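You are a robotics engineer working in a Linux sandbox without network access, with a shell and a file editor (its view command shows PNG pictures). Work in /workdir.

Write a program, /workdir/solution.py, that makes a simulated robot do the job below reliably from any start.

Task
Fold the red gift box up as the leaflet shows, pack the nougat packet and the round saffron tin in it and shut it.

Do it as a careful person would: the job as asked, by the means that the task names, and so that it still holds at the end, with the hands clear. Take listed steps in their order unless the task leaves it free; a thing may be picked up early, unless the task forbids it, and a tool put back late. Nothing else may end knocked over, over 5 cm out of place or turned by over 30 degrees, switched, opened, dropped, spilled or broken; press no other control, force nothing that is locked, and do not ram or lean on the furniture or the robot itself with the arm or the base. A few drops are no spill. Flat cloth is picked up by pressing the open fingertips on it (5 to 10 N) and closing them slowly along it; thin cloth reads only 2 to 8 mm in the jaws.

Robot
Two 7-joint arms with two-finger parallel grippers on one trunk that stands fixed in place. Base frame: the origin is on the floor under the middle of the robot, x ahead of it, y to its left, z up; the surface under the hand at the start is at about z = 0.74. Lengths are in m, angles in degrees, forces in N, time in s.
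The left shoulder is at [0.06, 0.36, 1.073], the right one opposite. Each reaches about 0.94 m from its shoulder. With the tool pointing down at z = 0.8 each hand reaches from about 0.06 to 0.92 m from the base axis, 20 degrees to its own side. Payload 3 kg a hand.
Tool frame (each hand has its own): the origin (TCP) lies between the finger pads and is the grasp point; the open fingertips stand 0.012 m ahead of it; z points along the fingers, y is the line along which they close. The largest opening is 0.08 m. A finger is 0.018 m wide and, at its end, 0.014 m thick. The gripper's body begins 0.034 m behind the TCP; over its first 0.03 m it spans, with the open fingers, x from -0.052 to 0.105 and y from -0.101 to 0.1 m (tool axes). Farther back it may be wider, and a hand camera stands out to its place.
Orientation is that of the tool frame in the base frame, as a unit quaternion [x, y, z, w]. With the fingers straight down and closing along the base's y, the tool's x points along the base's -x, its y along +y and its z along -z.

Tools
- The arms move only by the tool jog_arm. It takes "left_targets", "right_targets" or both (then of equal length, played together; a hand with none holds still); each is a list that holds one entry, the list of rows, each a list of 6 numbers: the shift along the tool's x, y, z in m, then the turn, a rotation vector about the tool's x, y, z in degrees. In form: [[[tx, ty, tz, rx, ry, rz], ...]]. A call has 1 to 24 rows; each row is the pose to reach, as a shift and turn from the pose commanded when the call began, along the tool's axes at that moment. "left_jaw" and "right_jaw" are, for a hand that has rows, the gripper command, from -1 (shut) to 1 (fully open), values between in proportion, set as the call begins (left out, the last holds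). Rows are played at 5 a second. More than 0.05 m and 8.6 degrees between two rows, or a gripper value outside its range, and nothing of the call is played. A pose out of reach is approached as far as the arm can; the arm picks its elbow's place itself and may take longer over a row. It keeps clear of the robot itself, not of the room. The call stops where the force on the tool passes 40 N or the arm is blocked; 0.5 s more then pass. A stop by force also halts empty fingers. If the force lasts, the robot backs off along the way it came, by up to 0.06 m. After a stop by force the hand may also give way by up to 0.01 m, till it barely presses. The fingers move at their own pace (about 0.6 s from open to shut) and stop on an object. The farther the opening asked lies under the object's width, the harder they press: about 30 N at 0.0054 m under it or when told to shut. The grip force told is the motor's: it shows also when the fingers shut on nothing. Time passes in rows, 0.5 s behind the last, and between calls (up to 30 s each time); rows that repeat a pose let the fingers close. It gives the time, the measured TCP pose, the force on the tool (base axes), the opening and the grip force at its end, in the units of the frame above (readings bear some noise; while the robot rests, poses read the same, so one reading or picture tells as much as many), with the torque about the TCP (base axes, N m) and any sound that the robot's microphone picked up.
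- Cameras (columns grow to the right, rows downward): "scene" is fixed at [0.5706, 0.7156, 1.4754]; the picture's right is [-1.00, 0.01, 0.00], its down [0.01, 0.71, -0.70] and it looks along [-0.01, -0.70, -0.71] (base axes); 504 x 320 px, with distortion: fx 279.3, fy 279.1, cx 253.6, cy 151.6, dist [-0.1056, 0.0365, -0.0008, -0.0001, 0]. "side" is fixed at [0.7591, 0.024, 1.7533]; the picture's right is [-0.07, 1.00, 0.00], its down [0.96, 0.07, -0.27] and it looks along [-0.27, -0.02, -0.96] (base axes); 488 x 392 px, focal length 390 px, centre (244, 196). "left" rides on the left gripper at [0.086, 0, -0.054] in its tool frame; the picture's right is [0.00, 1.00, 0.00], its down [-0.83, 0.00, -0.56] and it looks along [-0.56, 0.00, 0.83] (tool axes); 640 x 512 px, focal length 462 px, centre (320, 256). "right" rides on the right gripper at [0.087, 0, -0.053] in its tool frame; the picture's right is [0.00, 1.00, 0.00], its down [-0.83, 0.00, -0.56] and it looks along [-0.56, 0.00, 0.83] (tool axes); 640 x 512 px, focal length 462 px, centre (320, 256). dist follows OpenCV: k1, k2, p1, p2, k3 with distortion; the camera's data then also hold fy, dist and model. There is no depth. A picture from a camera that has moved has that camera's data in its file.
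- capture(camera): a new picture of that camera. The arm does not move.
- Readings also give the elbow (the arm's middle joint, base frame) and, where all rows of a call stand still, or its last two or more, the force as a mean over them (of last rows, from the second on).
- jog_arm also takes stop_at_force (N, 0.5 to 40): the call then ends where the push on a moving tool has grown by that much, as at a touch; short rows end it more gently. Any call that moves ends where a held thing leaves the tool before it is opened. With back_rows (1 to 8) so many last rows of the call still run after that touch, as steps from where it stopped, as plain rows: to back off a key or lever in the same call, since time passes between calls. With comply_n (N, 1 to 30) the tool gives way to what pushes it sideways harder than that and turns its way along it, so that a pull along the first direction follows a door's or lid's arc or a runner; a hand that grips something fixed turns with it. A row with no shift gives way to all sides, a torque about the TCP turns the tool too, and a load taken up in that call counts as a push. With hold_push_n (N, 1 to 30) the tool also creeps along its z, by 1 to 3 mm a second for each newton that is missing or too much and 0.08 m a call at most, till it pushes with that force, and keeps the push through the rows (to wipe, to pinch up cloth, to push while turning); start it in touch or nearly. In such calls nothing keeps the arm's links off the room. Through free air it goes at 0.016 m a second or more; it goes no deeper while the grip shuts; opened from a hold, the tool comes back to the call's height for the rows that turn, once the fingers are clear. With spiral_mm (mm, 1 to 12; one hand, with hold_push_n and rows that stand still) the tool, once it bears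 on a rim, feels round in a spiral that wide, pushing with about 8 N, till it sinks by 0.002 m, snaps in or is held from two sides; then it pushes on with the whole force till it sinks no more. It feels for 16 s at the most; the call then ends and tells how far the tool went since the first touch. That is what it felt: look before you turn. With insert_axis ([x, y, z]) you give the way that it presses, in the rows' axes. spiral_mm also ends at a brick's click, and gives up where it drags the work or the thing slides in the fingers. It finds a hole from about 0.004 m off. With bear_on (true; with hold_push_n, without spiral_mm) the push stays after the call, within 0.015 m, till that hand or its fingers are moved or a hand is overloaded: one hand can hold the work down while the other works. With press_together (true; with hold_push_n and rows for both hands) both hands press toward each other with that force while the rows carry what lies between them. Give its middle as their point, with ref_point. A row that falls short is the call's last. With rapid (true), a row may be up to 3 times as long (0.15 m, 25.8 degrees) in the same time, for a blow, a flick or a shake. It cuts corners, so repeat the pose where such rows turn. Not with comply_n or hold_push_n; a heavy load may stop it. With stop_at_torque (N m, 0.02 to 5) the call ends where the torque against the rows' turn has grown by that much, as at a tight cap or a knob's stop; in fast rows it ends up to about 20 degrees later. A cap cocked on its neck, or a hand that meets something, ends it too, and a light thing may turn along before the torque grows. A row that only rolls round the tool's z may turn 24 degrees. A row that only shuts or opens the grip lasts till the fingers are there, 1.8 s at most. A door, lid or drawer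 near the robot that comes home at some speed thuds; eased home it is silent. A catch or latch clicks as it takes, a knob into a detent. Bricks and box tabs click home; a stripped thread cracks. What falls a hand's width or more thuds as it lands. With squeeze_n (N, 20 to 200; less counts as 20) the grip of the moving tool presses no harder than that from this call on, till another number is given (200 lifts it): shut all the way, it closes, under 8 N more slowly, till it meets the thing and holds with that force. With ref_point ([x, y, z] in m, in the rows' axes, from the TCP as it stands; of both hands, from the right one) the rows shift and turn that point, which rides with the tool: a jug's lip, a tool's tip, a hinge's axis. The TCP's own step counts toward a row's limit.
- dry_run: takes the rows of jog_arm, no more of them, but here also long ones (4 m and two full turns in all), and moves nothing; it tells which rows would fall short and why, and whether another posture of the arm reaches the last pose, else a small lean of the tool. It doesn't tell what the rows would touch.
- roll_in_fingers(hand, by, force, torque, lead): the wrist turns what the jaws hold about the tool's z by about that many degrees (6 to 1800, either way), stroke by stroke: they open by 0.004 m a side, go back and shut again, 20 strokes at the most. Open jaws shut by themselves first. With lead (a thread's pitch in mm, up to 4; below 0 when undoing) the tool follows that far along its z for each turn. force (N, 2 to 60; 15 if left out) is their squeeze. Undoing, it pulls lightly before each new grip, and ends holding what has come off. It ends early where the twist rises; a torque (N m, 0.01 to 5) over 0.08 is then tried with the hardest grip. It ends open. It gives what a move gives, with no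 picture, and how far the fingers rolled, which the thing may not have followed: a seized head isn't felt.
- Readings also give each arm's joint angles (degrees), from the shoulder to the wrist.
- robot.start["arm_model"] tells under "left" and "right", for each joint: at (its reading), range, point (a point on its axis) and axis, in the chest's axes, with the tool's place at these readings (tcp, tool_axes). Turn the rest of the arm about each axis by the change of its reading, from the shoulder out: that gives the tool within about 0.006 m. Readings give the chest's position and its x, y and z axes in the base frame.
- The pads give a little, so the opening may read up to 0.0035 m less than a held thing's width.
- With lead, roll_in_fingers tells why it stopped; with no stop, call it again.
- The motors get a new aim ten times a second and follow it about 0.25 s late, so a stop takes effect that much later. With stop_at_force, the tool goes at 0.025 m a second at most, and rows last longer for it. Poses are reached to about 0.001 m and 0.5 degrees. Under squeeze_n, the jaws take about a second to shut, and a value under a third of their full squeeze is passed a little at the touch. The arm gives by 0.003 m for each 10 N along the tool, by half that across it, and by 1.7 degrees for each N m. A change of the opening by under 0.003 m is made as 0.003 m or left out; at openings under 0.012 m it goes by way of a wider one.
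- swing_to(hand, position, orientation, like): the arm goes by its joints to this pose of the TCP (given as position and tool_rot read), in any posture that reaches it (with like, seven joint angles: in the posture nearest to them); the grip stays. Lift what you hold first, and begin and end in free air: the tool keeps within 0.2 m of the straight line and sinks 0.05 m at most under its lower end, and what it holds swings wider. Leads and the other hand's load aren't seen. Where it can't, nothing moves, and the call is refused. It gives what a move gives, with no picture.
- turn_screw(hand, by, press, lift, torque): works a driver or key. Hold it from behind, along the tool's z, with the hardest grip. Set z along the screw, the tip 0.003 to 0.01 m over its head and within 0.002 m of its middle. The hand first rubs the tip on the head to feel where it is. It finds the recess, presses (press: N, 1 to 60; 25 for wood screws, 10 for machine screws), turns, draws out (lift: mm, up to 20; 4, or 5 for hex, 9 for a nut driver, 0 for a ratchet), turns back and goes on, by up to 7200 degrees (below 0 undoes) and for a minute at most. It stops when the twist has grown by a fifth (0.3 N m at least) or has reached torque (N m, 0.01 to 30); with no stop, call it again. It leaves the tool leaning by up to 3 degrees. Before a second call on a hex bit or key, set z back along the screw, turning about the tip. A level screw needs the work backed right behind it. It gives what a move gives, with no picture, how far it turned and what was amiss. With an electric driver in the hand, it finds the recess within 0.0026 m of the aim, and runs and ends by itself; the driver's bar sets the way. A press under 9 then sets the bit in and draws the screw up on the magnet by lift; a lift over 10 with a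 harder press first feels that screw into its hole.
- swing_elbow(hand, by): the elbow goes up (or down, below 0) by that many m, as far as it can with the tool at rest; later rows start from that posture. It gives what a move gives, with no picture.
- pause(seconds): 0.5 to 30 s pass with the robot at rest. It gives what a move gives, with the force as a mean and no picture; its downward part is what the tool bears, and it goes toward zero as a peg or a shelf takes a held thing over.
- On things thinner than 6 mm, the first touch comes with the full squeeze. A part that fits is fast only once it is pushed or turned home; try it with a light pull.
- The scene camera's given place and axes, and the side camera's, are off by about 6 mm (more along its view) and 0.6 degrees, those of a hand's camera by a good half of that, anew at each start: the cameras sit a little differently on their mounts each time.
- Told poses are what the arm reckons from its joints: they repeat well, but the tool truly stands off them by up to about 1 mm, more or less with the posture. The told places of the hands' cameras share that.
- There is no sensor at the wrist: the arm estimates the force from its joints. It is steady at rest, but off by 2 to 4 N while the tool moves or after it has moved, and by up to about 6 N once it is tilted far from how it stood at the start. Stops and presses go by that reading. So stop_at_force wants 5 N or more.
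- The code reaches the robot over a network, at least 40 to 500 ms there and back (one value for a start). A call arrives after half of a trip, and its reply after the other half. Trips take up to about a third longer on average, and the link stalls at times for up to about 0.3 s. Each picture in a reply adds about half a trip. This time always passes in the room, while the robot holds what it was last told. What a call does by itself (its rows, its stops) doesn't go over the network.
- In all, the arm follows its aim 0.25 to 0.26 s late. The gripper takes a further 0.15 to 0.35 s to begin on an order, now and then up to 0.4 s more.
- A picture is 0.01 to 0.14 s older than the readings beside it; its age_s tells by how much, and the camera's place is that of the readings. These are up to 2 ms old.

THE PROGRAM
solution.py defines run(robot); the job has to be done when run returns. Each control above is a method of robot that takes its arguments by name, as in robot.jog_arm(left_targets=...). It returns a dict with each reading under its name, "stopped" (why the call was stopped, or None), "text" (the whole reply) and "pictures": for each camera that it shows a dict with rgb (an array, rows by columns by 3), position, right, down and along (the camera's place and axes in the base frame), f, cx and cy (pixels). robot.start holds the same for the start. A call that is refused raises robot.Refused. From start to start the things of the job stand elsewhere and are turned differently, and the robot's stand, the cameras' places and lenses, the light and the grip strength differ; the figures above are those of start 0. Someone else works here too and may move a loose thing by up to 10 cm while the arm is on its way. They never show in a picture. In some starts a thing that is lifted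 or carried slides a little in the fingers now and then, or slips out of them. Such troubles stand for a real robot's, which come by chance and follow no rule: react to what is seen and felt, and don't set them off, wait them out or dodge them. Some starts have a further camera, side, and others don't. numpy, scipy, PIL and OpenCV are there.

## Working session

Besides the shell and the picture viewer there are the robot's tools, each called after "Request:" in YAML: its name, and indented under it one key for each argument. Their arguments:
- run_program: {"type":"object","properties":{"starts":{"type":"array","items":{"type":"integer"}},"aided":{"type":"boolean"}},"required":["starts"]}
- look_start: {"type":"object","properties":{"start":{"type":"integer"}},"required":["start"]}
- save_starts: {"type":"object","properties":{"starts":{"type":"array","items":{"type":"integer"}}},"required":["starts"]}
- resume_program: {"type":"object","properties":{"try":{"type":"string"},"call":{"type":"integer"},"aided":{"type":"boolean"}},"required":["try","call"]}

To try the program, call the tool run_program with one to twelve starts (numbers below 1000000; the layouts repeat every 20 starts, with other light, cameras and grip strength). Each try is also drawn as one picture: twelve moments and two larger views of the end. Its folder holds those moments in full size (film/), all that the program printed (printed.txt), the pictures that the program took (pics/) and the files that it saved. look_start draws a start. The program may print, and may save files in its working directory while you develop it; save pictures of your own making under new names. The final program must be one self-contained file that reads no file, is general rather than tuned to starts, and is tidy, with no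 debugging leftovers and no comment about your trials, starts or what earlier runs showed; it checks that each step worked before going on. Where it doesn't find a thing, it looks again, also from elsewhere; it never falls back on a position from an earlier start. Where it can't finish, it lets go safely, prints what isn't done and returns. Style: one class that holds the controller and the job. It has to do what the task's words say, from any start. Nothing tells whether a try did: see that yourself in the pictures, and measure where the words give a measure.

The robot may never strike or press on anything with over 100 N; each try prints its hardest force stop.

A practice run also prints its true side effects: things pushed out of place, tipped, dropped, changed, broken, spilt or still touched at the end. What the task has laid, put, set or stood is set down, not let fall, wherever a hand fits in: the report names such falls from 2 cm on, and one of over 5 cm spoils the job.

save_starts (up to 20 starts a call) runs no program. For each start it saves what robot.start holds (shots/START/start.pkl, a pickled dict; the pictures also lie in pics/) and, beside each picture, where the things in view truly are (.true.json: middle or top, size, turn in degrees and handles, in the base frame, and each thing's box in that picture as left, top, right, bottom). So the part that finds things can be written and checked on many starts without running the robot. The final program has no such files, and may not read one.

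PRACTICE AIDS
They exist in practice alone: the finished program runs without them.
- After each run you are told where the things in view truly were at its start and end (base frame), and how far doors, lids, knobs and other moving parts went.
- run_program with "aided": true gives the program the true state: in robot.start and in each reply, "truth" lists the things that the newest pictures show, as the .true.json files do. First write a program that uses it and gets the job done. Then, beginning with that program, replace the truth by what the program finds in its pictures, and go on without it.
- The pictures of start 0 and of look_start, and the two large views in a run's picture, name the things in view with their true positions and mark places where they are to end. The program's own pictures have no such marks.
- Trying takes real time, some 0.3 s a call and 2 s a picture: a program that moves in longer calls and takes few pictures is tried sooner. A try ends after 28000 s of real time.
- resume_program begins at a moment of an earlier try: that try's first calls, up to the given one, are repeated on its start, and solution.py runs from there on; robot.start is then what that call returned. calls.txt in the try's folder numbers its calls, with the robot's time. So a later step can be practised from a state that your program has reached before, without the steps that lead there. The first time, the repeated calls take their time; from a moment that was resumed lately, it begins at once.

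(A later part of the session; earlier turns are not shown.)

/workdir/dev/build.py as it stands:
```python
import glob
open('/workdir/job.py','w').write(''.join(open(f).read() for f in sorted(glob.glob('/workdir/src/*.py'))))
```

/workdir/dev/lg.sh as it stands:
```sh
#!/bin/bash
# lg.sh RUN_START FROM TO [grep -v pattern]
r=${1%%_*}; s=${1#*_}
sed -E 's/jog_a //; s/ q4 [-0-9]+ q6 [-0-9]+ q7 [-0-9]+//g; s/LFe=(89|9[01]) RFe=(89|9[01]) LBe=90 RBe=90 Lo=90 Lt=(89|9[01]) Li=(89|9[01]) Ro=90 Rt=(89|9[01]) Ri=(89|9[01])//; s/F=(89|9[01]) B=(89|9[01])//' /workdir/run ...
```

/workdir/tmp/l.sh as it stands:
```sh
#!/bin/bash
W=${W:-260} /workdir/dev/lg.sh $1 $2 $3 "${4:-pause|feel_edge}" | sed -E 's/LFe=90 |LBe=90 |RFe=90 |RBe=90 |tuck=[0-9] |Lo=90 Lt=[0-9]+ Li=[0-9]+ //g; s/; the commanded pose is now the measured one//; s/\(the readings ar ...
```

Request:
resume_program:
  try: "101_start113"
  call: 289
  aided: true

```text
start 113: the program ran to its end; ended at 635 s after 11 calls; force stops 0; side effects: gift box front is still touched; gift box right side is still touched; gift box right roll is still touched; picture: runs/104_start113/film.png
truly, at the start (base frame, m): red gift box middle [0.472, 0.203, 0.741], turned -7.0 degrees; nougat packet middle [0.494, -0.176, 0.759], turned 118.0 degrees; red gift box inside top [0.473, 0.207, 0.742], turned -7.0 degrees; round saffron tin middle [0.577, -0.124, 0.758], turned 130.0 degrees; gift board middle [0.532, -0.152, 0.744], turned 122.0 degrees; red gift box back wall middle [0.483, 0.29, 0.741], turned to -0.0 degrees (shut 90.0, open 0.0); red gift box left back ear middle [0.376, 0.302, 0.741], turned to 0.0 degrees (shut 90.0, open 0.0); red gift box left outer wall middle [0.356, 0.219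, 0.741], turned to -0.0 degrees (shut 90.0, open 0.0); red gift box lid middle [0.494, 0.375, 0.741], turned to 0.0 degrees (shut 90.0, open 0.0); red gift box left wall top middle [0.323, 0.223, 0.741], turned to 0.0 degrees (shut 90.0, open 0.0); red gift box left lid wing middle [0.394, 0.389, 0.741], turned to 0.0 degrees (shut 90.0, open 0.0); red gift box right back ear middle [0.59, 0.274, 0.741], turned to 0.0 degrees (shut 90.0, open 0.0); red gift box front wall middle [0.461, 0.118, 0.741], turned to 0.0 degrees (shut 90.0, open 0.0); red gift box right outer wall middle [0.588, 0.188, 0.741], turned to -0.0 degrees (shut 90.0, open 0.0); red gift box left front ear middle [0.354, 0.133, 0.741], turned to -0.0 degrees (shut 90.0, open 0.0); red gift box left inner wall middle [0.29, 0.227, 0.741], turned to 0.0 degrees (shut 90.0, open 0.0)
truly, at the end (base frame, m): red gift box middle [0.499, 0.314, 0.741], turned -78.0 degrees; nougat packet middle [0.494, -0.176, 0.759], turned 118.0 degrees; round saffron tin middle [0.577, -0.124, 0.758], turned 130.0 degrees; red gift box right outer wall middle [0.517, 0.231, 0.772], turned to 90.4 degrees (shut 90.0, open 0.0); red gift box right front ear middle [0.486, 0.227, 0.77], turned to 90.5 degrees (shut 90.0, open 0.0); red gift box front wall middle [0.444, 0.303, 0.772], turned to 89.9 degrees (shut 90.0, open 0.0); red gift box left outer wall middle [0.481, 0.399, 0.772], turned to 89.6 degrees (shut 90.0, open 0.0); red gift box back wall middle [0.554, 0.326, 0.772], turned to 89.2 degrees (shut 90.0, open 0.0); red gift box right lid wing middle [0.575, 0.227, 0.859], turned to 0.0 degrees (shut 90.0, open 0.0); red gift box lid middle [0.554, 0.326, 0.858], turned to 1.2 degrees (shut 90.0,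 open 0.0); red gift box left lid wing middle [0.533, 0.425, 0.859], turned to 1.2 degrees (shut 90.0, open 0.0); red gift box tuck flap middle [0.553, 0.326, 0.941], turned to 2.5 degrees (shut 90.0, open 0.0); gift box leaflet middle [0.831, 0.163, 0.873], turned -77.0 degrees; gift board middle [0.532, -0.152, 0.744], turned 122.0 degrees
truly, parts that move: red gift box back wall turns from 90 (shut) to 0 (open) degrees: -0 at the start, -0 to 89.2 on the way, 89.2 at the end; red gift box left back ear turns from 90 (shut) to 0 (open) degrees: 0 at the start, 0 to 0 on the way, 0 at the end; red gift box left outer wall turns from 90 (shut) to 0 (open) degrees: -0 at the start, -0 to 89.6 on the way, 89.6 at the end; red gift box lid turns from 90 (shut) to 0 (open) degrees: 0 at the start, 0 to 1.2 on the way, 1.2 at the end; red gift box left wall top turns from 90 (shut) to 0 (open) degrees: 0 at the start, 0 to 0 on the way, 0 at the end; red gift box left lid wing turns from 90 (shut) to 0 (open) degrees: 0 at the start, 0 to 1.3 on the way, 1.2 at the end; red gift box right back ear turns from 90 (shut) to 0 (open) degrees: 0 at the start, 0 to 0 on the way, 0 at the end; red gift box front wall turns from 90 (shut) to 0 (open) degrees: 0 at the start, 0 to 90.1 on the way, 89.9 at the end
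== 300 t635 end [+2 +0 +0] F=90 B=89 RFe=90 Lo=90 Ro=90 Rt=94 Ri=86
```

```bash
cd /workdir; tmp/l.sh 104_113 289 340
```

```text
#290 r p[84 -3 33] F[-1 1 1] w8 >> stopped in row 4 (right hand): the held thing left the tool [+3 -0 +0] Lo=90 Ro=90 Rt=50 Ri=126
#291 l p[-43 -56 50] F[0 -1 7] w2 [+2 +0 +0] Lo=90 Ro=90 Rt=50 Ri=127
#292 r p[84 -3 31] F[2 -2 15] w9 [+2 +0 +0] Lo=90 Ro=90 Rt=68 Ri=108
#293 r p[83 -3 31] F[6 -8 29] w10 [+2 +0 +0] Lo=90 Ro=90 Rt=74 Ri=102
#294 r p[84 -3 31] F[0 1 3] w8 >> stopped in row 6 (right hand): the held thing left the tool [+2 +0 +0] Lo=90 Ro=90 Rt=69 Ri=109
#295 l p[-43 -56 50] F[-1 1 6] w2 [+2 +0 +0] Lo=90 Ro=90 Rt=68 Ri=110
#296 r p[84 -3 32] F[-2 2 3] w8
#297 click_tabs:914 r p[85 -4 31] F[0 2 5] w6 [+2 +0 +0] Lo=90 Ro=90 Rt=70 Ri=110
#298 click_tabs:914 r p[84 -3 31] F[8 -7 28] w6
#299 click_tabs:914 r p[84 -3 31] F[6 -5 27] w6 [+2 +0 +0] Lo=90 Ro=90 Rt=71 Ri=110
#300 click_tabs:914 r p[83 -3 29] F[3 -4 24] w9 >> heard: click, click [+2 +0 +0] Lo=90 Ro=90 Rt=94 Ri=86
```

```bash
cd /workdir; python dev/build.py; wc -l job.py; cat solution.py | head -20; ls runs | tail -5
```

```text
1284 job.py
import sys; sys.path.insert(0,"/workdir")
from dev.h import *
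def run(robot):
    d=Dev(robot,resume=(101,113,248),at=289,box=(498.6,315.6,-78.2))
    d.aim[LEFT]=(d.aim[LEFT][0]-(0,0,2),d.aim[LEFT][1])
    over=lambda z: d.pose((84,-3,21+z),fingers_down(-90))
    d.go(RIGHT,*[over(0)]*4,jaw=9)
    for n in (15,28,5): d.set_jaw(RIGHT,None,rows=8,hold_push_n=n,bear_on=True)
    d.click_tabs(RIGHT)
    d.mark('end')
101_start118
101_start119
102_start113
103_start113
104_start113
```

```bash
cd /workdir; sed -n 1,420p job.py
```

```text
"""Folds the red gift box, packs the nougat packet and the saffron tin in it and shuts it.

Lengths are in mm, angles in degrees, heights above the table. The box frame has its origin under
the middle of the box's base, x toward the right side wall and y toward the lid. A side of the box
and the hand that works there share one name, LEFT or RIGHT, which is also the sign of its x.
A place is (x, y, yaw) in the base frame, a pose is (position, rotation matrix) in the base frame.
"""
import re
from collections import namedtuple
from contextlib import suppress
from functools import partial

import cv2
import numpy as np
from scipy.ndimage import binary_opening, map_coordinates
from scipy.optimize import least_squares
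from scipy.spatial.transform import Rotation

LEFT, RIGHT = -1, 1
NAME = {LEFT: "left", RIGHT: "right"}
TABLE = np.array([0, 0, 740])
DOWN = (0, 0, -1)
SHOULDER = {LEFT: (60, 360), RIGHT: (60, -360)}

TIP = 12            # fingertips ahead of the TCP
THICK = 14          # a fingertip along the closing line
HALF_FINGER = 10.5  # half a fingertip across it

# Places where both arms reach the box well, and a posture for each arm to start folding from.
FOR_LONG_WALLS = (450, 238, -38)
FOR_EARS = (555, 275, -85)
FOR_RIGHT_WALL = (500, 315, -78)
FOR_PACKING = (490, 210, -90)
POSTURE = {LEFT: (93, -63, -85, 136, -65, 76, 90), RIGHT: (28, 25, 20, 110, -15, 46, -85)}

# The gift board lies to the right of this y. The leaflet is looked for on this grid of the table.
RIGHT_LIMIT = 70
AHEAD, ACROSS = np.arange(600, 801, 5), np.arange(40, 600, 5)
# The outermost points of an upright hand, and of the hands at work on the long walls and the ears.
AROUND_HAND = np.array([(108, 0, 50), (-108, 0, 50), (0, 108, 46), (0, -108, 46)])
AROUND_LONG_WALLS = ((286, 22, 8), (15, 406, 54))
AROUND_EARS = ((286, 22, 8), (215, 162, 50), (180, 162, 50), (-180, 162, 50))

# The flat blank: right half of its outline, anticlockwise from the front wall's notch.
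CARD = 2
HALF_OUTLINE = ((0, -106.5), (11, -118), (84.5, -118), (111, -115), (135.5, -101), (135.5, -58), (149.5, -57),
                (149.5, -54), (213.8, -51.5), (213.8, 51.5), (149.5, 54), (149.5, 57), (135.5, 58),
                (135.5, 101), (111, 115), (84.5, 116.5), (80.5, 120), (91.5, 123.5), (103.5, 131), (115, 142.5),
                (132, 167), (132, 204.5), (78.5, 224), (73.8, 231), (73.8, 264.5), (67.5, 279.5), (53, 285))
OUTLINE = np.array(HALF_OUTLINE + tuple((-x, y) for x, y in HALF_OUTLINE[:0:-1]))
# A strip along the foot of the finished box, at its front and right.
FOOT = np.array([(-87, -57), (87, -57), (87, 57), (67, 57), (67, -37), (-87, -37)])
# Pairs of inner corners of the blank, as spots for the left and the right fingertips.
CAGES = (((-146.5, 72), (146.5, -72)), ((-85, 242), (146.5, -73)), ((-146.5, -72), (146.5, 72)),
         ((-146.5, -73), (85, 242)), ((-126, 129), (126, 129)))
CAGES += tuple(cage[::-1] for cage in CAGES)


class Trouble(Exception):
    """A step did not go as it should."""


class Stopped(Trouble):
    """A hand has met something that stopped it."""


class Slipped(Trouble):
    """What was carried has left the fingers."""


def cos_sin(angle):
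    return np.cos(np.radians(angle)), np.sin(np.radians(angle))


def turned(axis, angle):
    return Rotation.from_rotvec(np.multiply(axis, angle), degrees=True).as_matrix()


def about_x(angle):
    return turned((1, 0, 0), angle)


def about_y(angle):
    return turned((0, 1, 0), angle)


def about_z(angle):
    return turned((0, 0, 1), angle)


def wrapped(angle):
    return (angle + 180) % 360 - 180


def fingers_down(camera, lean=0, roll=0):
    """Hand with its camera toward an azimuth, its body leaning toward the camera's side."""
    return about_z(camera) @ np.diag([1.0, -1, -1]) @ about_y(-lean) @ about_x(roll)


def mirrored(side, camera, lean=0):
    """fingers_down as given for the right side, or its mirror image on the left."""
    return fingers_down(camera if side == RIGHT else 180 - camera, lean)


def to_base(place, points):
    return np.asarray(points, float) @ about_z(place[2]).T + (place[0], place[1], 0)


def to_frame(place, points):
    return (np.asarray(points, float) - (place[0], place[1], 0)) @ about_z(place[2])


def at_height(points, z):
    points = np.asarray(points, float)
    return np.concatenate([points, np.full(points.shape[:-1] + (1,), float(z))], axis=-1)


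def grid(xs, ys, zs):
    """Points at all combinations of these coordinates, each a number or a sequence."""
    return np.stack(np.meshgrid(xs, ys, zs, indexing="ij"), axis=-1).astype(float)


def edge_samples(polygon):
    """Rows (x, y, normal x, normal y) along the sides of an anticlockwise polygon."""
    samples = []
    for a, b in zip(polygon, np.roll(polygon, -1, axis=0)):
        length = np.linalg.norm(b - a)
        along = (b - a) / length
        samples += [(*(a + s * along), along[1], -along[0]) for s in np.arange(7, length - 6, 4)]
    return np.array(samples)


# Edges that stand out against the mat: of the blank but for its white tabs, of its side panels
# alone, and of the foot of the finished box at its front and right.
BLANK_EDGES = np.array([e for e in edge_samples(OUTLINE) if abs(e[0]) < 213 or abs(e[1]) < 16])
PANEL_EDGES = BLANK_EDGES[np.abs(BLANK_EDGES[:, 0]) > 150]
FOOT_EDGES = np.array([e for e in edge_samples(FOOT) if e[2] > e[3]])


def nougat_print(along, across):
    """1 on the green strips of the packet's top, -1 on the white label between them."""
    return (np.abs(along) < 42) * ((np.abs(np.abs(across) - 21.7) < 2.8) * 1 - (np.abs(across) < 18))


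def tin_print(along, across):
    """-1 on the gold ring of the tin's lid, 1 on the red on both sides of it."""
    off = np.abs(np.hypot(along, across) - 21.1)
    return (np.abs(off - 2.1) < 0.6) * 1 - (off < 0.6)


# A gift is known by the print on its top. The hand takes it off_middle toward the front wall and
# lets it go over its slot in the box, as low as the gripper's body can get between the walls.
Gift = namedtuple("Gift", "name width height tint pattern contrast yaws off_middle slot roll tips_z")
NOUGAT = Gift("nougat packet", 50, 20, "greenness", nougat_print, 0.14, range(90, 270, 3), 10, (-31, 5), 6, 16)
TIN = Gift("saffron tin", 51, 18, "redness", tin_print, 0.18, (180,), 0, (29, -3), -3, 25.5)
BOARD = 9


class GiftBoxJob:
    """The controller of both arms and the job that they do."""

    def __init__(self, robot):
        self.robot = robot
        self.reading = robot.start
        self.aim = {hand: self.measured(hand) for hand in NAME}
        self.mount_error = {}
        self.box = None
        self.leaflet = None
        self.clicks = 0

    # ---- Moving ----

    def measured(self, hand):
        position = np.array(self.reading[NAME[hand] + "_position"]) * 1000 - TABLE
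        return position, Rotation.from_quat(self.reading[NAME[hand] + "_tool_rot"]).as_matrix()

    def force(self, hand):
        """Force on a hand along the box's axes."""
        return np.array(self.reading[NAME[hand] + "_force"]) @ about_z(self.box[2])

    def opening(self, hand):
        return self.reading[NAME[hand] + "_grip_width"] * 1000

    def pose(self, point, rotation, tool_point=(0, 0, TIP), frame=None):
        """Pose that puts a point of the tool at a point of the box frame, or of another frame."""
        frame = self.box if frame is None else frame
        position = np.array(point, float) - rotation @ np.array(tool_point, float)
        return to_base(frame, position), about_z(frame[2]) @ rotation

    def touching(self, point, rotation, toward):
        """Pose that puts the edge of the shut fingertips that leads along toward at a point."""
        lead = np.clip(6 * rotation.T @ toward, -1, 1)
        return self.pose(point, rotation, (HALF_FINGER * lead[0], THICK * lead[1], TIP))

    def shifted(self, hand, shift):
        """The hand's present aim, shifted along the box's axes."""
        position, rotation = self.aim[hand]
        return position + about_z(self.box[2]) @ shift, rotation

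    def rows_through(self, ways, step, turn):
        """Cuts each hand's way into as many rows as the longest needs."""
        rows = {hand: [] for hand in ways}
        starts = {hand: self.aim[hand] for hand in ways}
        for goals in zip(*ways.values()):
            goals = dict(zip(ways, goals))
            shifts = {h: goals[h][0] - starts[h][0] for h in ways}
            spins = {h: Rotation.from_matrix(starts[h][1].T @ goals[h][1]).as_rotvec(degrees=True)
                     for h in ways}
            size = max(max(np.linalg.norm(shifts[h]) / step, np.linalg.norm(spins[h]) / turn)
                       for h in ways)
            count = max(1, int(np.ceil(size - 1e-6)))
            for share in np.arange(1, count + 1) / count:
                for h in ways:
                    rows[h].append((starts[h][0] + share * shifts[h],
                                    starts[h][1] @ turned(spins[h], share)))
            starts = goals
        return rows

    def order(self, control, busy, **arguments):
        """Runs a control of the robot and tells why it stopped, if it did.

        A stop takes the pressure off a hand that was holding the box, so that hand presses again.
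        """
        self.reading = control(**arguments)
        self.clicks += self.reading["text"].count("click")
        stop = self.reading["stopped"]
        if stop:
            meant, self.aim = self.aim, {hand: self.measured(hand) for hand in NAME}
            for idle in NAME.keys() - busy:
                if np.linalg.norm(meant[idle][0] - self.aim[idle][0]) > 1.5:
                    self.go(idle, meant[idle], step=1.5, jolts=0)
        return stop

    def move(self, ways, step=40, turn=8, jaw=None, carrying=False, jolts=1, **options):
        """Takes hands through their poses; step and turn are the most that one row may cover.

        Card that slides between the jaws or snaps past a finger stops a call too. The move goes on
        after the first, unless something is carried, and after the second so many jolts.
        """
        rows = self.rows_through(ways, step, turn)
        while any(rows.values()):
            call = dict(options)
            for hand, poses in rows.items():
                position, rotation = self.aim[hand]
                call[NAME[hand] + "_targets"] = [[
                    ((p - position) @ rotation / 1000).tolist()
                    + Rotation.from_matrix(rotation.T @ r).as_rotvec(degrees=True).tolist()
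                    for p, r in poses[:24]]]
                if jaw is not None:
                    call[NAME[hand] + "_jaw"] = float(np.clip(jaw / 40 - 1, -1, 1))
            stop = self.order(self.robot.jog_arm, rows.keys(), **call)
            if not stop:
                self.aim.update({hand: poses[:24][-1] for hand, poses in rows.items()})
                rows = {hand: poses[24:] for hand, poses in rows.items()}
                if "out of reach" in self.reading["text"]:
                    raise Trouble("a pose is out of reach")
                continue
            row = re.search(r"row (\d+)", stop)
            played = int(row.group(1)) if row else 1
            if "left the tool" in stop:
                if carrying:
                    raise Slipped(stop)
            elif jolts and not carrying and "stop_at_force" not in options:
                jolts, played = jolts - 1, played - 1
            else:
                raise Stopped(stop)
            rows = self.rows_through({hand: poses[played:] for hand, poses in rows.items()}, step, turn)

    def go(self, hand, *poses, **options):
        self.move({hand: poses}, **options)

    def set_jaw(self, hand, jaw, rows=3, **options):
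        self.go(hand, *[self.aim[hand]] * rows, jaw=jaw, **options)

    def wait(self, seconds):
        self.order(self.robot.pause, (), seconds=seconds)

    def swing(self, hand, pose, posture=None):
        """Goes to a pose by the joints, which also makes it the pose that later rows start from."""
        like = list(posture or self.reading[NAME[hand] + "_joint angles"])
        for _ in range(2):
            stop = self.order(self.robot.swing_to, {hand}, hand=NAME[hand], like=like,
                              position=((pose[0] + TABLE) / 1000).tolist(),
                              orientation=Rotation.from_matrix(pose[1]).as_quat().tolist())
            if not stop:
                self.aim[hand] = pose
                return
        raise Stopped(stop)

    def set_elbow(self, hand):
        """Brings the elbow to the height at which the wrist has room for the folds."""
        for _ in range(2):
            rise = float((1.21 if hand == LEFT else 1.25) - self.reading[NAME[hand] + "_elbow"][2])
            if abs(rise) < 0.015 or not self.order(self.robot.swing_elbow, {hand}, hand=NAME[hand], by=rise):
                return

    def press(self, hand, pose_at, newtons):
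        """Lowers a hand from just above a surface till it bears on it with about that force."""
        free, depth = self.force(hand)[2], 4
        for _ in range(5):
            self.go(hand, pose_at(-depth), step=1.5)
            missing = newtons - (self.force(hand)[2] - free)
            if missing < 2.5:
                return
            depth += min(6, missing / 2.3)
        raise Trouble("nothing to press on")

    def feel_mat(self, hand, pose):
        """Touches the mat from just above a pose on it; returns how far above that pose it is free."""
        with suppress(Stopped):
            self.go(hand, (pose[0] - (0, 0, 1.5), pose[1]), step=1.2, jolts=0)
        return self.measured(hand)[0][2] - pose[0][2] + 0.3

    def rise(self, hand, z, **options):
        """Takes a hand straight up to at least this height."""
        position, rotation = self.aim[hand]
        self.go(hand, (at_height(position[:2], max(z, position[2])), rotation), step=25, **options)

    def insist(self, hand, act, worked, complaint):
        """Has a hand do something till the check after it says that it has worked."""
        for _ in range(3):
            try:
                act()
            except Stopped:
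                self.rise(hand, 120)
            if worked():
                return
        raise Trouble(complaint)

    # ---- Seeing ----

    @staticmethod
    def as_view(camera, picture):
        """A picture with its camera's data, and where it shows red card and green mat."""
        rgb = cv2.GaussianBlur(picture["rgb"].astype(np.float32), (0, 0), 0.8) + 8
        red, green, blue = np.log(rgb).transpose(2, 0, 1)
        mat = (red - green < -0.03) & (green - (red + blue) / 2 > 0.07)
        return dict(picture, camera=camera, smooth=rgb, card=red - green > 0.42, mat=mat,
                    redness=red - green, greenness=np.maximum(green - np.maximum(red, blue), 0),
                    position=np.array(picture["position"]) * 1000 - TABLE,
                    axes=np.array([picture["right"], picture["down"], picture["along"]]).T)

    def look(self, *cameras):
        """Views of the given hands or fixed cameras, taken once the arms have come to rest."""
        self.wait(0.7)
        views = []
        for camera in cameras:
            name = NAME.get(camera, camera)
            picture = self.robot.capture(camera=name)["pictures"][name]
            views.append(self.as_view(name, picture))
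        return views

    def optics(self, view, errors=None):
        """The camera's place and axes, put right by what is known of its mount's error."""
        error = (self.mount_error if errors is None else errors).get(view["camera"], np.zeros(6))
        return view["position"] + view["axes"] @ error[:3], view["axes"] @ turned(error[3:], 1)

    def project(self, view, points):
        """Pixels of points in the base frame; far outside the picture where out of view."""
        position, axes = self.optics(view)
        x, y, depth = np.moveaxis((points - position) @ axes, -1, 0)
        x, y = x / np.maximum(depth, 1e-3), y / np.maximum(depth, 1e-3)
        r2 = np.minimum(x * x + y * y, 2)
        k1, k2 = view.get("dist", (0, 0))[:2]
        scale = 1 + k1 * r2 + k2 * r2 * r2
        return np.stack([view["cx"] + view["f"] * x * scale,
                         view["cy"] + view.get("fy", view["f"]) * y * scale], axis=-1)

    def on_plane(self, view, pixels, z, errors=None):
        """Points at height z that a hand's camera shows at these pixels."""
        position, axes = self.optics(view, errors)
        rays = at_height((pixels - (view["cx"], view["cy"])) / view["f"], 1) @ axes.T
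        return position + rays * (z - position[2]) / rays[..., 2:]

    def sample(self, view, image, points, outside=0.0):
        column, row = np.moveaxis(self.project(view, points) - 0.5, -1, 0)
        return map_coordinates(image.astype(np.float32), [row, column], order=1, cval=outside)

    def search(self, views, outline, border, yaws):
        """How well card fills an outline on the table with mat along its border, and where best."""
        def cells(points, yaw):
            return (to_base((reach, reach, yaw), at_height(points, 0))[:, :2] / cell).round().astype(np.int32)

        cell, reach = 5, 320
        xs, ys = np.arange(0, 1100, cell), np.arange(-600, 900, cell)
        table = at_height(np.stack(np.meshgrid(xs, ys), axis=-1), CARD)
        evidence = np.clip(sum(self.sample(v, v["card"] * 1.0 - v["mat"], table) for v in views), -1, 1)
        best = (-np.inf, None)
        for yaw in yaws:
            shape = np.zeros((2 * reach // cell + 1,) * 2, np.float32)
            cv2.polylines(shape, [cells(border, yaw)], False, -1, 9)
            cv2.fillPoly(shape, [cells(outline, yaw)], 1)
            score = cv2.matchTemplate(evidence, shape, cv2.TM_CCORR) / np.abs(shape).sum()
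            row, column = np.unravel_index(score.argmax(), score.shape)
            if score.max() > best[0]:
                best = (score.max(), (xs[column] + reach, ys[row] + reach, yaw))
        return best

    def find_edges(self, view, points, normals, z, reach):
        """Pixels where card gives way to mat, within reach of the expected edge points."""
        offsets = np.linspace(-reach, reach, 33)
        lines = to_base(self.box, at_height(points[:, None] + normals[:, None] * offsets[:, None], z))
        card, mat = (self.sample(view, view[kind], lines) for kind in ("card", "mat"))
        pixels = np.linalg.norm(np.diff(self.project(view, lines[:, [0, -1]]), axis=1)[:, 0], axis=1)
        unclear = (1 - card - mat).mean(axis=1)
        clear = (card[:, :3].min(axis=1) > 0.9) & (mat[:, -3:].min(axis=1) > 0.9) \
            & (unclear * pixels < 4 + pixels / reach)
        redness = self.sample(view, view["smooth"][..., 0] - view["smooth"][..., 1], lines[clear])
        inner, outer = redness[:, :3].mean(axis=1), redness[:, -3:].mean(axis=1)
        share = (redness > (inner + outer)[:, None] / 2).mean(axis=1)
        edges = points[clear] + normals[clear] * (2 * share[:, None] - 1) * reach
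        return clear, self.project(view, to_base(self.box, at_height(edges, z)))

    def fit_box(self, views, edges, z=CARD, reaches=(14, 7, 4), calibrate=False):
        """Moves the box's place onto the edges in view; returns how many edge points agree.

        With calibrate, the views of one camera from several sides also give its mount's error.
        """
        points, normals = edges[:, :2], edges[:, 2:]
        cameras = sorted({view["camera"] for view in views}) if calibrate else []
```

```bash
cd /workdir; sed -n 420,850p job.py
```

```text
        cameras = sorted({view["camera"] for view in views}) if calibrate else []
        spread = np.tile([2.5, 2.5, 2.5, 0.3, 0.3, 0.3], len(cameras))
        before = np.array(self.box, float)

        def errors_of(unknowns):
            return dict(self.mount_error, **dict(zip(cameras, unknowns[3:].reshape(-1, 6))))

        def misfit(unknowns, found):
            gaps = [((to_frame(unknowns[:3], self.on_plane(view, pixels, z, errors_of(unknowns)))
                      [:, :2] - points[clear]) * normals[clear]).sum(axis=1)
                    for view, (clear, pixels) in zip(views, found)]
            return np.concatenate([(unknowns[:3] - before) / 20, unknowns[3:] / spread] + gaps)

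        unknowns = np.concatenate([before] + [self.mount_error.get(c, np.zeros(6)) for c in cameras])
        for reach in reaches:
            found = [self.find_edges(view, points, normals, z, reach) for view in views]
            fit = least_squares(misfit, unknowns, args=(found,), loss="soft_l1", f_scale=1.0)
            unknowns = fit.x
            self.box, self.mount_error = tuple(unknowns[:3]), errors_of(unknowns)
        return int((np.abs(fit.fun[len(unknowns):]) < (1.5 if self.mount_error else 4)).sum())

    def refit(self, edges=PANEL_EDGES, hands=(LEFT, RIGHT), z=CARD):
        """Corrects the box's place by what the hands see, if that is enough; returns their views."""
        before, views = self.box, self.look(*hands)
        if self.fit_box(views, edges, z, reaches=(12, 6, 3)) < 15:
            self.box = before
        return dict(zip(hands, views))

    def shows(self, view, points):
        """How much of card, and of mat, a picture shows at each of these points of the box frame."""
        return [self.sample(view, view[kind], to_base(self.box, points)) for kind in ("card", "mat")]

    def bare(self, hand, points):
        """Whether a hand sees the mat, not card, at these points of the box frame."""
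        card, mat = self.shows(*self.look(hand), points)
        return mat.mean() > 2 * card.mean()

    def spot(self, view, gift, middle, reach, floors):
        """Contrast and place of a gift's print near a point, as it lies at one of these heights."""
        cell = 0.7
        steps = np.arange(-reach - 50, reach + 50, cell)
        plane = np.stack(np.meshgrid(middle[0] + steps, middle[1] + steps), axis=-1)
        patch = at_height(np.stack(np.meshgrid(*[np.arange(-70, 71) * cell] * 2), axis=-1), 0)
        best = (-np.inf, None)
        for floor in floors:
            tint = self.sample(view, view[gift.tint], at_height(plane, floor + gift.height))
            for yaw in gift.yaws:
                along, across, _ = np.moveaxis(patch @ about_z(yaw), -1, 0)
                pattern = gift.pattern(along, across)
                weights = pattern / np.where(pattern > 0, (pattern > 0).sum(), (pattern < 0).sum())
                contrast = cv2.matchTemplate(tint, weights.astype(np.float32), cv2.TM_CCORR)
                row, column = np.unravel_index(contrast.argmax(), contrast.shape)
                if contrast.max() > best[0]:
                    best = (contrast.max(), (*plane[row + 70, column + 70], yaw))
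        return best

    # ---- Bringing the flat blank to where both arms reach it ----

    def hover(self, goals):
        """Takes upright hands to poses in free air, turning each the way its wrist allows."""
        def azimuth(rotation):
            return (np.degrees(np.arctan2(rotation[1, 0], rotation[0, 0])) - 45) % 360 + 45

        self.move({hand: [((self.aim[hand][0] + position) / 2,
                           fingers_down((azimuth(self.aim[hand][1]) + azimuth(rotation)) / 2)),
                          (position, rotation)]
                   for hand, (position, rotation) in goals.items()}, jaw=0)

    def locate_blank(self):
        """Finds the flat blank, looking again from above where the first pictures are not enough."""
        for ahead, apart in ((None, None), (480, 220), (400, 380), (600, 300)):
            if ahead:
                self.hover({hand: (np.array([ahead, 60 - hand * apart, 340.0]),
                                   fingers_down(180 + 45 * hand)) for hand in NAME})
            views = self.look(LEFT, RIGHT, "scene")
            match, self.box = self.search(views, OUTLINE, [*OUTLINE, OUTLINE[0]], range(-180, 180, 3))
            if match > 0.45 and self.fit_box(views[:2], BLANK_EDGES) > 40:
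                return
        raise Trouble("the flat box is not to be seen")

    def locate_leaflet(self):
        """Notes for each y of ACROSS the x at which something other than the blank covers the mat."""
        self.hover({hand: (np.array([500, 280 - hand * 140, 340.0]), fingers_down(180)) for hand in NAME})
        table = grid(AHEAD, ACROSS, 0)[:, :, 0]
        mat = sum(self.sample(view, view["mat"], table) for view in self.look(LEFT, RIGHT))
        covered = (mat < 0.5).astype(np.uint8)
        blank = (to_base(self.box, at_height(OUTLINE, 0)) - table[0, 0])[:, 1::-1] / 5
        cv2.fillPoly(covered, [blank.round().astype(np.int32)], 0)
        covered = binary_opening(covered, np.ones((4, 4)))
        foot = np.where(covered.any(axis=0), AHEAD[covered.argmax(axis=0)] - 12, AHEAD[-1])
        self.leaflet = (foot + np.abs(ACROSS - ACROSS[:, None])).min(axis=1)

    def room(self, place, points):
        """How far in front of the leaflet's sloping face these points of a frame are, at the least."""
        x, y, z = to_base(place, points).T
        return (np.interp(y, ACROSS, self.leaflet) + 0.7 * z - x).min()

    def clear_of_leaflet(self, place, points):
        return place[0] - np.clip(15 - self.room(place, points), 0, 40), place[1], place[2]

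    def confirm_blank(self):
        known = np.array(self.box)
        if self.fit_box(self.look(LEFT, RIGHT), BLANK_EDGES) < 20 or np.abs(self.box - known).max() > 8:
            raise Trouble("the flat box is no longer where it was")

    def route(self):
        """Places that lead the blank to FOR_LONG_WALLS, clear of the leaflet and the board."""
        def excess(place):
            return np.array([max(0, 25 - self.room(place, corners)),
                             min(0, to_base(place, corners)[:, 1].min() - RIGHT_LIMIT), 0])

        start, corners = np.array(self.box), at_height(OUTLINE, 0)
        way = self.clear_of_leaflet(FOR_LONG_WALLS, AROUND_LONG_WALLS) - start
        way[2] = wrapped(way[2])
        count = int(max(np.hypot(*way[:2]) / 8, abs(way[2]) / 3)) + 1
        places = []
        for share in np.linspace(0, 1, count + 1):
            place = start + share * way
            allowed = np.abs(excess(start)) * max(0, 1 - 1.5 * share)
            places.append(place - excess(place) + np.clip(excess(place), -allowed, allowed))
        return places

    def strain(self, cage, place):
        """By how many mm the hands at a cage would be outside easy reach or too near the leaflet."""
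        spots = at_height(cage, 0)
        left, right = to_base(place, spots)[:, :2]
        slant = np.degrees(np.arctan2(abs(left[0] - right[0]), left[1] - right[1]))
        reach = np.linalg.norm(left - SHOULDER[LEFT]), np.linalg.norm(right - SHOULDER[RIGHT])
        room = min(self.room(place, spot + AROUND_HAND) for spot in spots)
        return max(360 - min(reach), max(reach) - 770, 350 - min(left[0], right[0]), 3 * (slant - 50),
                   8 * (15 - room))

    def plan_drag(self):
        """The cage that takes the blank farthest along its route, and that part of the route."""
        places = self.route()
        strains = np.array([[self.strain(cage, place) for place in places] for cage in CAGES])
        limit = max(0, strains.min(axis=0).max() + 10)
        lengths = np.cumprod(strains <= limit, axis=1).sum(axis=1)
        best = max(range(len(CAGES)), key=lambda i: (lengths[i], -strains[i, :lengths[i] or 1].max()))
        return CAGES[best], places[:lengths[best]]

    def drag_blank(self):
        """Sets a fingertip into two opposite corners of the blank and slides it between them."""
        cage, places = self.plan_drag()
        middle_yaw = places[len(places) // 2][2]
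        turns = {hand: fingers_down(0 if abs(wrapped(middle_yaw - 235 - 25 * hand)) < 90 else 180)
                 for hand in NAME}
        low = dict.fromkeys(NAME, 0.0)

        def spots(*stations):
            ways = {hand: [] for hand in NAME}
            for hand, spot, other in zip(NAME, np.array(cage), np.array(cage[::-1])):
                for gap, z, frame in stations:
                    point = at_height(spot + gap * np.sign(spot - other), z + low[hand])
                    ways[hand].append(self.pose(point, turns[hand], frame=frame))
            return ways

        self.hover({hand: way[0] for hand, way in spots((8, 140, None)).items()})
        with suppress(Trouble):
            for height in (40, 6):
                self.confirm_blank()
                self.move(spots((8, height, None)), step=20, jolts=0)
            for first in range(0, len(places), 9):
                for hand, (pose,) in spots((1 if first else 8, 0, None)).items():
                    low[hand] += self.feel_mat(hand, pose)
                self.move(spots((1 if first else 8, 0, None)))
                stretch = places[first:first + 9]
                self.move(spots(*[(1, 0, place) for place in stretch]), step=4.5, turn=5, jolts=0)
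                self.box = tuple(stretch[-1])
        self.move({hand: [self.shifted(hand, (0, 0, z)) for z in (5, 160)] for hand in NAME}, jaw=0)

    def survey_blank(self):
        """Looks at the blank from three sides with each hand, for its place and the cameras'."""
        x, y = np.clip(self.box[:2], (420, 0), (570, 300))
        views = []
        for swivel in (-60, 0, 60):
            self.hover({LEFT: (np.array([x + 10, y + 135, 180]), fingers_down(160 + swivel)),
                        RIGHT: (np.array([x + 10, y - 135, 180]), fingers_down(260 - swivel))})
            views += self.look(LEFT, RIGHT)
        return self.fit_box(views, BLANK_EDGES, reaches=(14, 10, 7, 4), calibrate=True) > 300

    def fetch_blank(self):
        for attempt in range(10):
            self.mount_error = {}
            self.locate_blank()
            self.locate_leaflet()
            if self.survey_blank():
                off = self.box - self.route()[-1]
                if np.hypot(*off[:2]) < 15 + 2 * attempt and abs(off[2]) < 5 + attempt / 2:
                    return
                self.drag_blank()
        raise Trouble("the flat box does not come to where both hands reach it")

    def pin_blank(self):
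        """Takes up the posture for folding, with the left hand holding the base down."""
        self.swing(LEFT, self.pose((0, 60, 200), fingers_down(90, 20)), POSTURE[LEFT])
        self.swing(RIGHT, self.pose((27, -140, 200), fingers_down(0)), POSTURE[RIGHT])
        self.hold_base()
        self.go(RIGHT, self.pose((27, -138, 150), fingers_down(0)), jaw=0)
        self.confirm_blank()

    # ---- Holding and sliding the box ----

    def hold_base(self):
        """The left hand presses on the base, out of the front wall's way."""
        rotation = fingers_down(90, 24)

        def over(z):
            return self.touching((0, 46, z), rotation, DOWN)

        self.go(LEFT, self.pose((0, 45, 110), rotation), over(8), jaw=60)
        self.press(LEFT, over, 21)

    def hold_panel(self, hand):
        """A hand presses on the flat side panel of its side."""
        rotation = mirrored(hand, 0, 22)

        def over(z):
            return self.touching((hand * 178, 0, z), rotation, DOWN)

        self.go(hand, self.pose((hand * 190, -10, 110), rotation), over(8), jaw=76)
        self.press(hand, over, 22)

    def hold_rim(self, hand):
        """A hand presses on the top of its side wall, leaning out of the wing's way."""
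        rotation = mirrored(hand, 0, 55)

        def over(z):
            return self.touching((hand * x, -30, 63.5 + z), rotation, DOWN)

        self.go(hand, self.pose((hand * 140, -30, 130), rotation), jaw=30)
        for x in (83, 86, 80):
            self.go(hand, over(10))
            self.press(hand, over, 18)
            if self.measured(hand)[0][2] > over(-3.5)[0][2]:
                return
        raise Trouble("the hand finds no hold on a side wall")

    def stop_pressing(self, hand):
        self.go(hand, *[self.shifted(hand, (hand * x, 0, z))
                        for x, z in ((0, 11), (0, 11), (25, 18), (30, 115))])

    def at_front_wall(self, hand, y=-57, z=50, x=45, frame=None):
        return self.pose((hand * x, y, z), mirrored(hand, 0, 22), (0, 0, 0), frame)

    def holds_card(self, hand):
        return 0.9 < self.opening(hand) < 4.5

    def pinch_front(self, hand):
        """A hand takes the front wall between its fingers, which also sets that wall upright."""
        self.go(hand, self.at_front_wall(hand, -70, 130, 170), self.at_front_wall(hand, -66, 100),
                self.at_front_wall(hand, -64, 50), jaw=40)
        self.go(hand, *[self.at_front_wall(hand)] * 2, jaw=16, step=3)
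        self.set_jaw(hand, 8, rows=2)
        self.set_jaw(hand, 0, squeeze_n=30)
        self.go(hand, self.at_front_wall(hand, z=48), step=1)
        if not self.holds_card(hand):
            raise Trouble("the front wall is not between the fingers")

    def release_front(self, hand):
        self.go(hand, *[self.at_front_wall(hand)] * 4, self.at_front_wall(hand, -60, 100),
                self.at_front_wall(hand, -70, 130, 170), jaw=28)

    def slide(self, goal, grip):
        """The left hand, posed by grip in each frame, slides the box; the right keeps beside it."""
        start = np.array(self.box)
        places = [start + share * (goal - start) for share in np.linspace(0, 1, 9)[1:]]
        beside, rotation = to_frame(start, self.aim[RIGHT][0]), about_z(-start[2]) @ self.aim[RIGHT][1]
        self.move({LEFT: [grip(place) for place in places],
                   RIGHT: [self.pose(beside, rotation, (0, 0, 0), place) for place in places]},
                  step=10, turn=4)
        self.box = goal

    def slide_by_front(self, goal):
        self.slide(goal, lambda place: self.at_front_wall(LEFT, frame=place))
        self.go(LEFT, self.at_front_wall(LEFT, z=48))

    # ---- Front and back wall, ears ----

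    def feel_edge(self, hand, finger, outward, expected):
        """Slides a fingertip over the mat to a flap's edge; returns its distance and the mat's z."""
        self.go(hand, finger(expected + 12, 5))
        low = self.feel_mat(hand, finger(expected + 12, 0))
        self.go(hand, finger(expected + 12, low), finger(expected + 7, low), step=2)
        free = self.force(hand) @ outward
        for distance in np.arange(expected + 6, expected - 8, -1):
            self.go(hand, finger(distance, low))
            push = self.force(hand) @ outward - free
            if push > 4.5:
                return distance + push / 3, low
        return expected, low

    def lift_edge(self, hand, rotation, hinge, outward, length, top=90, lean=0):
        """Raises a flat flap by its free edge, with the back of a finger.

        A first push on the edge bends the crease a little; the second gets well under the edge.
        """
        hinge, outward = at_height(hinge, 0), at_height(outward, 0)
        axis = np.cross((0, 0, 1), outward)
        back = -np.sign(rotation[:, 1] @ outward)

        def finger(distance, z, up=0, tilt=0):
            return self.pose(hinge + distance * outward + (0, 0, z), turned(axis, tilt - 1.5) @ rotation,
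                             (0, back * (THICK + 0.26 * up), TIP - up))

        def bitten(angle):
            c, s = cos_sin(angle)
            return finger((radius + np.interp(angle, (25, 50), (0, 1.5))) * c, 1.5 + radius * s, 6,
                          np.interp(angle, (25, 65), (0, lean)))

        for overlap in (3.5, 5, 2.5, 6.5, 4):
            felt, low = self.feel_edge(hand, finger, outward, length)
            hinge += (felt - length) * outward
            radius = length - overlap
            arc = [cos_sin(angle) for angle in (0, 2, 5, 9, 14, 20, 26, 32) + (38,) * 13]
            with suppress(Stopped):
                self.go(hand, finger(radius + 0.5, low),
                        *[finger(radius * c, low + radius * s) for c, s in arc], jolts=0)
                self.go(hand, finger(length + 6, low + radius * 0.55), finger(length + 8, low + 4),
                        finger(length + 7, low + 0.5), step=8)
                radius = length - 2.5
                self.go(hand, finger(length + 2, low + 0.5),
                        bitten(np.degrees(np.arcsin((low + 5) / radius))), step=2)
                self.go(hand, *[bitten(a) for a in (9, 13, 19, 26, 33, *range(40, top + 1, 10))], step=12)
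                beneath = grid(range(30, 49, 6), range(-36, 37, 12), 0) @ np.array([outward, axis, DOWN])
                if self.bare(hand, hinge * np.abs(outward) + beneath):
                    return
            self.go(hand, finger(length + 12, 65))
        raise Trouble("a flap does not come up from the table")

    def fold_front_wall(self):
        """Raises the front wall and creases it far over, so that it springs back to upright."""
        def pushing(angle, radius=44, swivel=1, rise=0):
            c, s = cos_sin(angle)
            rotation = about_x(15) @ fingers_down(-90 * swivel)
            return self.touching((27, -57 - radius * c, 1 + radius * s + rise), rotation, (0, 1, 0))

        self.lift_edge(RIGHT, fingers_down(0), (27, -56), (0, -1), 60, top=70, lean=12)
        self.go(RIGHT, *[pushing(68, 49, share) for share in np.linspace(0, 1, 10)],
                *[pushing(angle) for angle in range(80, 151, 10)])
        self.wait(9)
        self.go(RIGHT, *[pushing(angle) for angle in (130, 110, 90)], pushing(70, 50),
                pushing(60, 70), pushing(60, 70, rise=50))

    def raise_back_wall(self):
        """Takes the tuck flap and leads the lid over the box, which draws the back wall up."""
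        rotation = fingers_down(180)

        def tips(y, z):
            return self.pose((-15, y, z), rotation)

        def leading(wall, lid):
            (c1, s1), (c2, s2) = cos_sin(wall), cos_sin(wall + lid)
            taut = np.interp(wall, (0, 40), (110, 112.5))
            return self.pose((-15, 56 + 62 * c1 + taut * c2, 1 + 62 * s1 + taut * s2),
                             about_x(np.clip(wall - 120, 0, 20)) @ rotation, (0, 0, TIP + 26))

        def take_tuck():
            self.go(LEFT, tips(303, 100), jaw=0)
            self.refit(BLANK_EDGES[BLANK_EDGES[:, 1] > -55])
            self.lift_edge(LEFT, rotation, (-15, 228), (0, 1), 53)
            self.go(LEFT, tips(275, 40), tips(298, 30), tips(298, 62), step=12)
            self.go(LEFT, tips(262, 62), tips(262, 28), tips(250, 28), tips(238, 30), tips(226, 30),
                    jaw=34, step=10)
            self.set_jaw(LEFT, 0, rows=4, squeeze_n=20)

        self.go(LEFT, self.pose((0, 50, 60), fingers_down(90, 20)), tips(303, 100), jaw=0)
        self.set_elbow(LEFT)
        self.hold_panel(RIGHT)
        self.insist(LEFT, take_tuck, partial(self.holds_card, LEFT), "the tuck flap is not between the fingers")
        self.go(LEFT, *[leading(0, lid) for lid in (5, 15, 25)],
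                *[leading(wall, 20) for wall in (*range(10, 131, 10), *[135] * 8, *range(130, 69, -10))],
                step=25)
        self.go(LEFT, *[self.aim[LEFT]] * 3, self.shifted(LEFT, (0, 0, 65)), jaw=40)

    def crease_back_wall(self):
        """Pushes the back wall far over from behind, so that it springs back to upright."""
        def pushing(angle, gap=0, rise=0):
            c, s = cos_sin(angle)
            rotation = fingers_down(90, np.interp(angle, (80, 125), (38, 15)))
            return self.touching((10, 57 + 54 * c + gap, 1 + 54 * s + rise), rotation, (0, -1, 0))

        self.go(LEFT, self.pose((0, 190, 260), fingers_down(135, 10)), pushing(75, 100, 120),
                pushing(75, 60), pushing(75, 15), jaw=30)
        self.go(LEFT, *[pushing(angle) for angle in (*range(80, 141, 10), 151)], step=10)
        self.wait(9)
        self.go(LEFT, *[pushing(angle) for angle in range(140, 79, -10)], pushing(75, 60),
                pushing(75, 100, 120), self.pose((0, 190, 270), fingers_down(135, 10)))
        if not self.bare(LEFT, grid(range(-40, 41, 10), range(110, 171, 10), 0)):
            raise Trouble("the back wall does not stay up")
        self.go(LEFT, self.pose((-30, -70, 270), fingers_down(180)))

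    def turn_for_ears(self):
        """The left hand slides the box by its front wall to where the ears are within reach."""
        def tips(y, z, frame=None):
            return self.pose((-30, y, z), fingers_down(180), frame=frame)

        self.set_elbow(LEFT)
        self.go(LEFT, tips(-64, 90), tips(-62, 40), jaw=40)
        self.go(LEFT, tips(-57, 40), step=3)
        self.set_jaw(LEFT, 0, rows=4, squeeze_n=20)
        if not self.holds_card(LEFT):
            raise Trouble("the front wall is not between the fingers")
        self.stop_pressing(RIGHT)
        self.slide(self.clear_of_leaflet(FOR_EARS, AROUND_EARS), lambda place: tips(-57, 40.5, place))
        self.hold_panel(RIGHT)
        self.go(LEFT, *[tips(-57, 40)] * 3, tips(-77, 42), tips(-95, 42), tips(-85, 50),
                tips(-80, 100), jaw=40)

    def fold_front_ear(self, hand):
        def pushing(angle, gap=0, rise=0):
            slant = np.interp(angle, (55, 105), (1, 0))
            z = np.interp(angle, (0, 30, 60), (17, 18, 22)) + rise
            radius, off = np.interp(angle, (90, 135), (39, 41)), 1 + gap
            c, s = cos_sin(angle)
            return self.pose((hand * (83.5 + radius * c + off * s), -60 + radius * s - off * c, z),
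                             fingers_down(-90, 9 * slant, -15 * slant * hand),
                             (-HALF_FINGER * np.clip((90 - angle) / 15, -1, 1), hand * THICK, TIP))

        self.set_elbow(hand)
        self.go(hand, pushing(0, 32, 80), jaw=0)
        self.refit()
        self.go(hand, pushing(0, 32), pushing(0, 14))
        self.go(hand, *[pushing(angle) for angle in range(0, 166, 15)], step=10)
        self.wait(4)
        self.go(hand, *[pushing(angle) for angle in (150, 135, 120, *range(110, 69, -5))],
                pushing(70, 5, 80), step=15)

    def fold_back_ear(self, hand):
        """The inner face of the rear finger hooks the ear from behind, below the lid's wing."""
        def hooking(angle, out=0, gap=0, rise=0):
```

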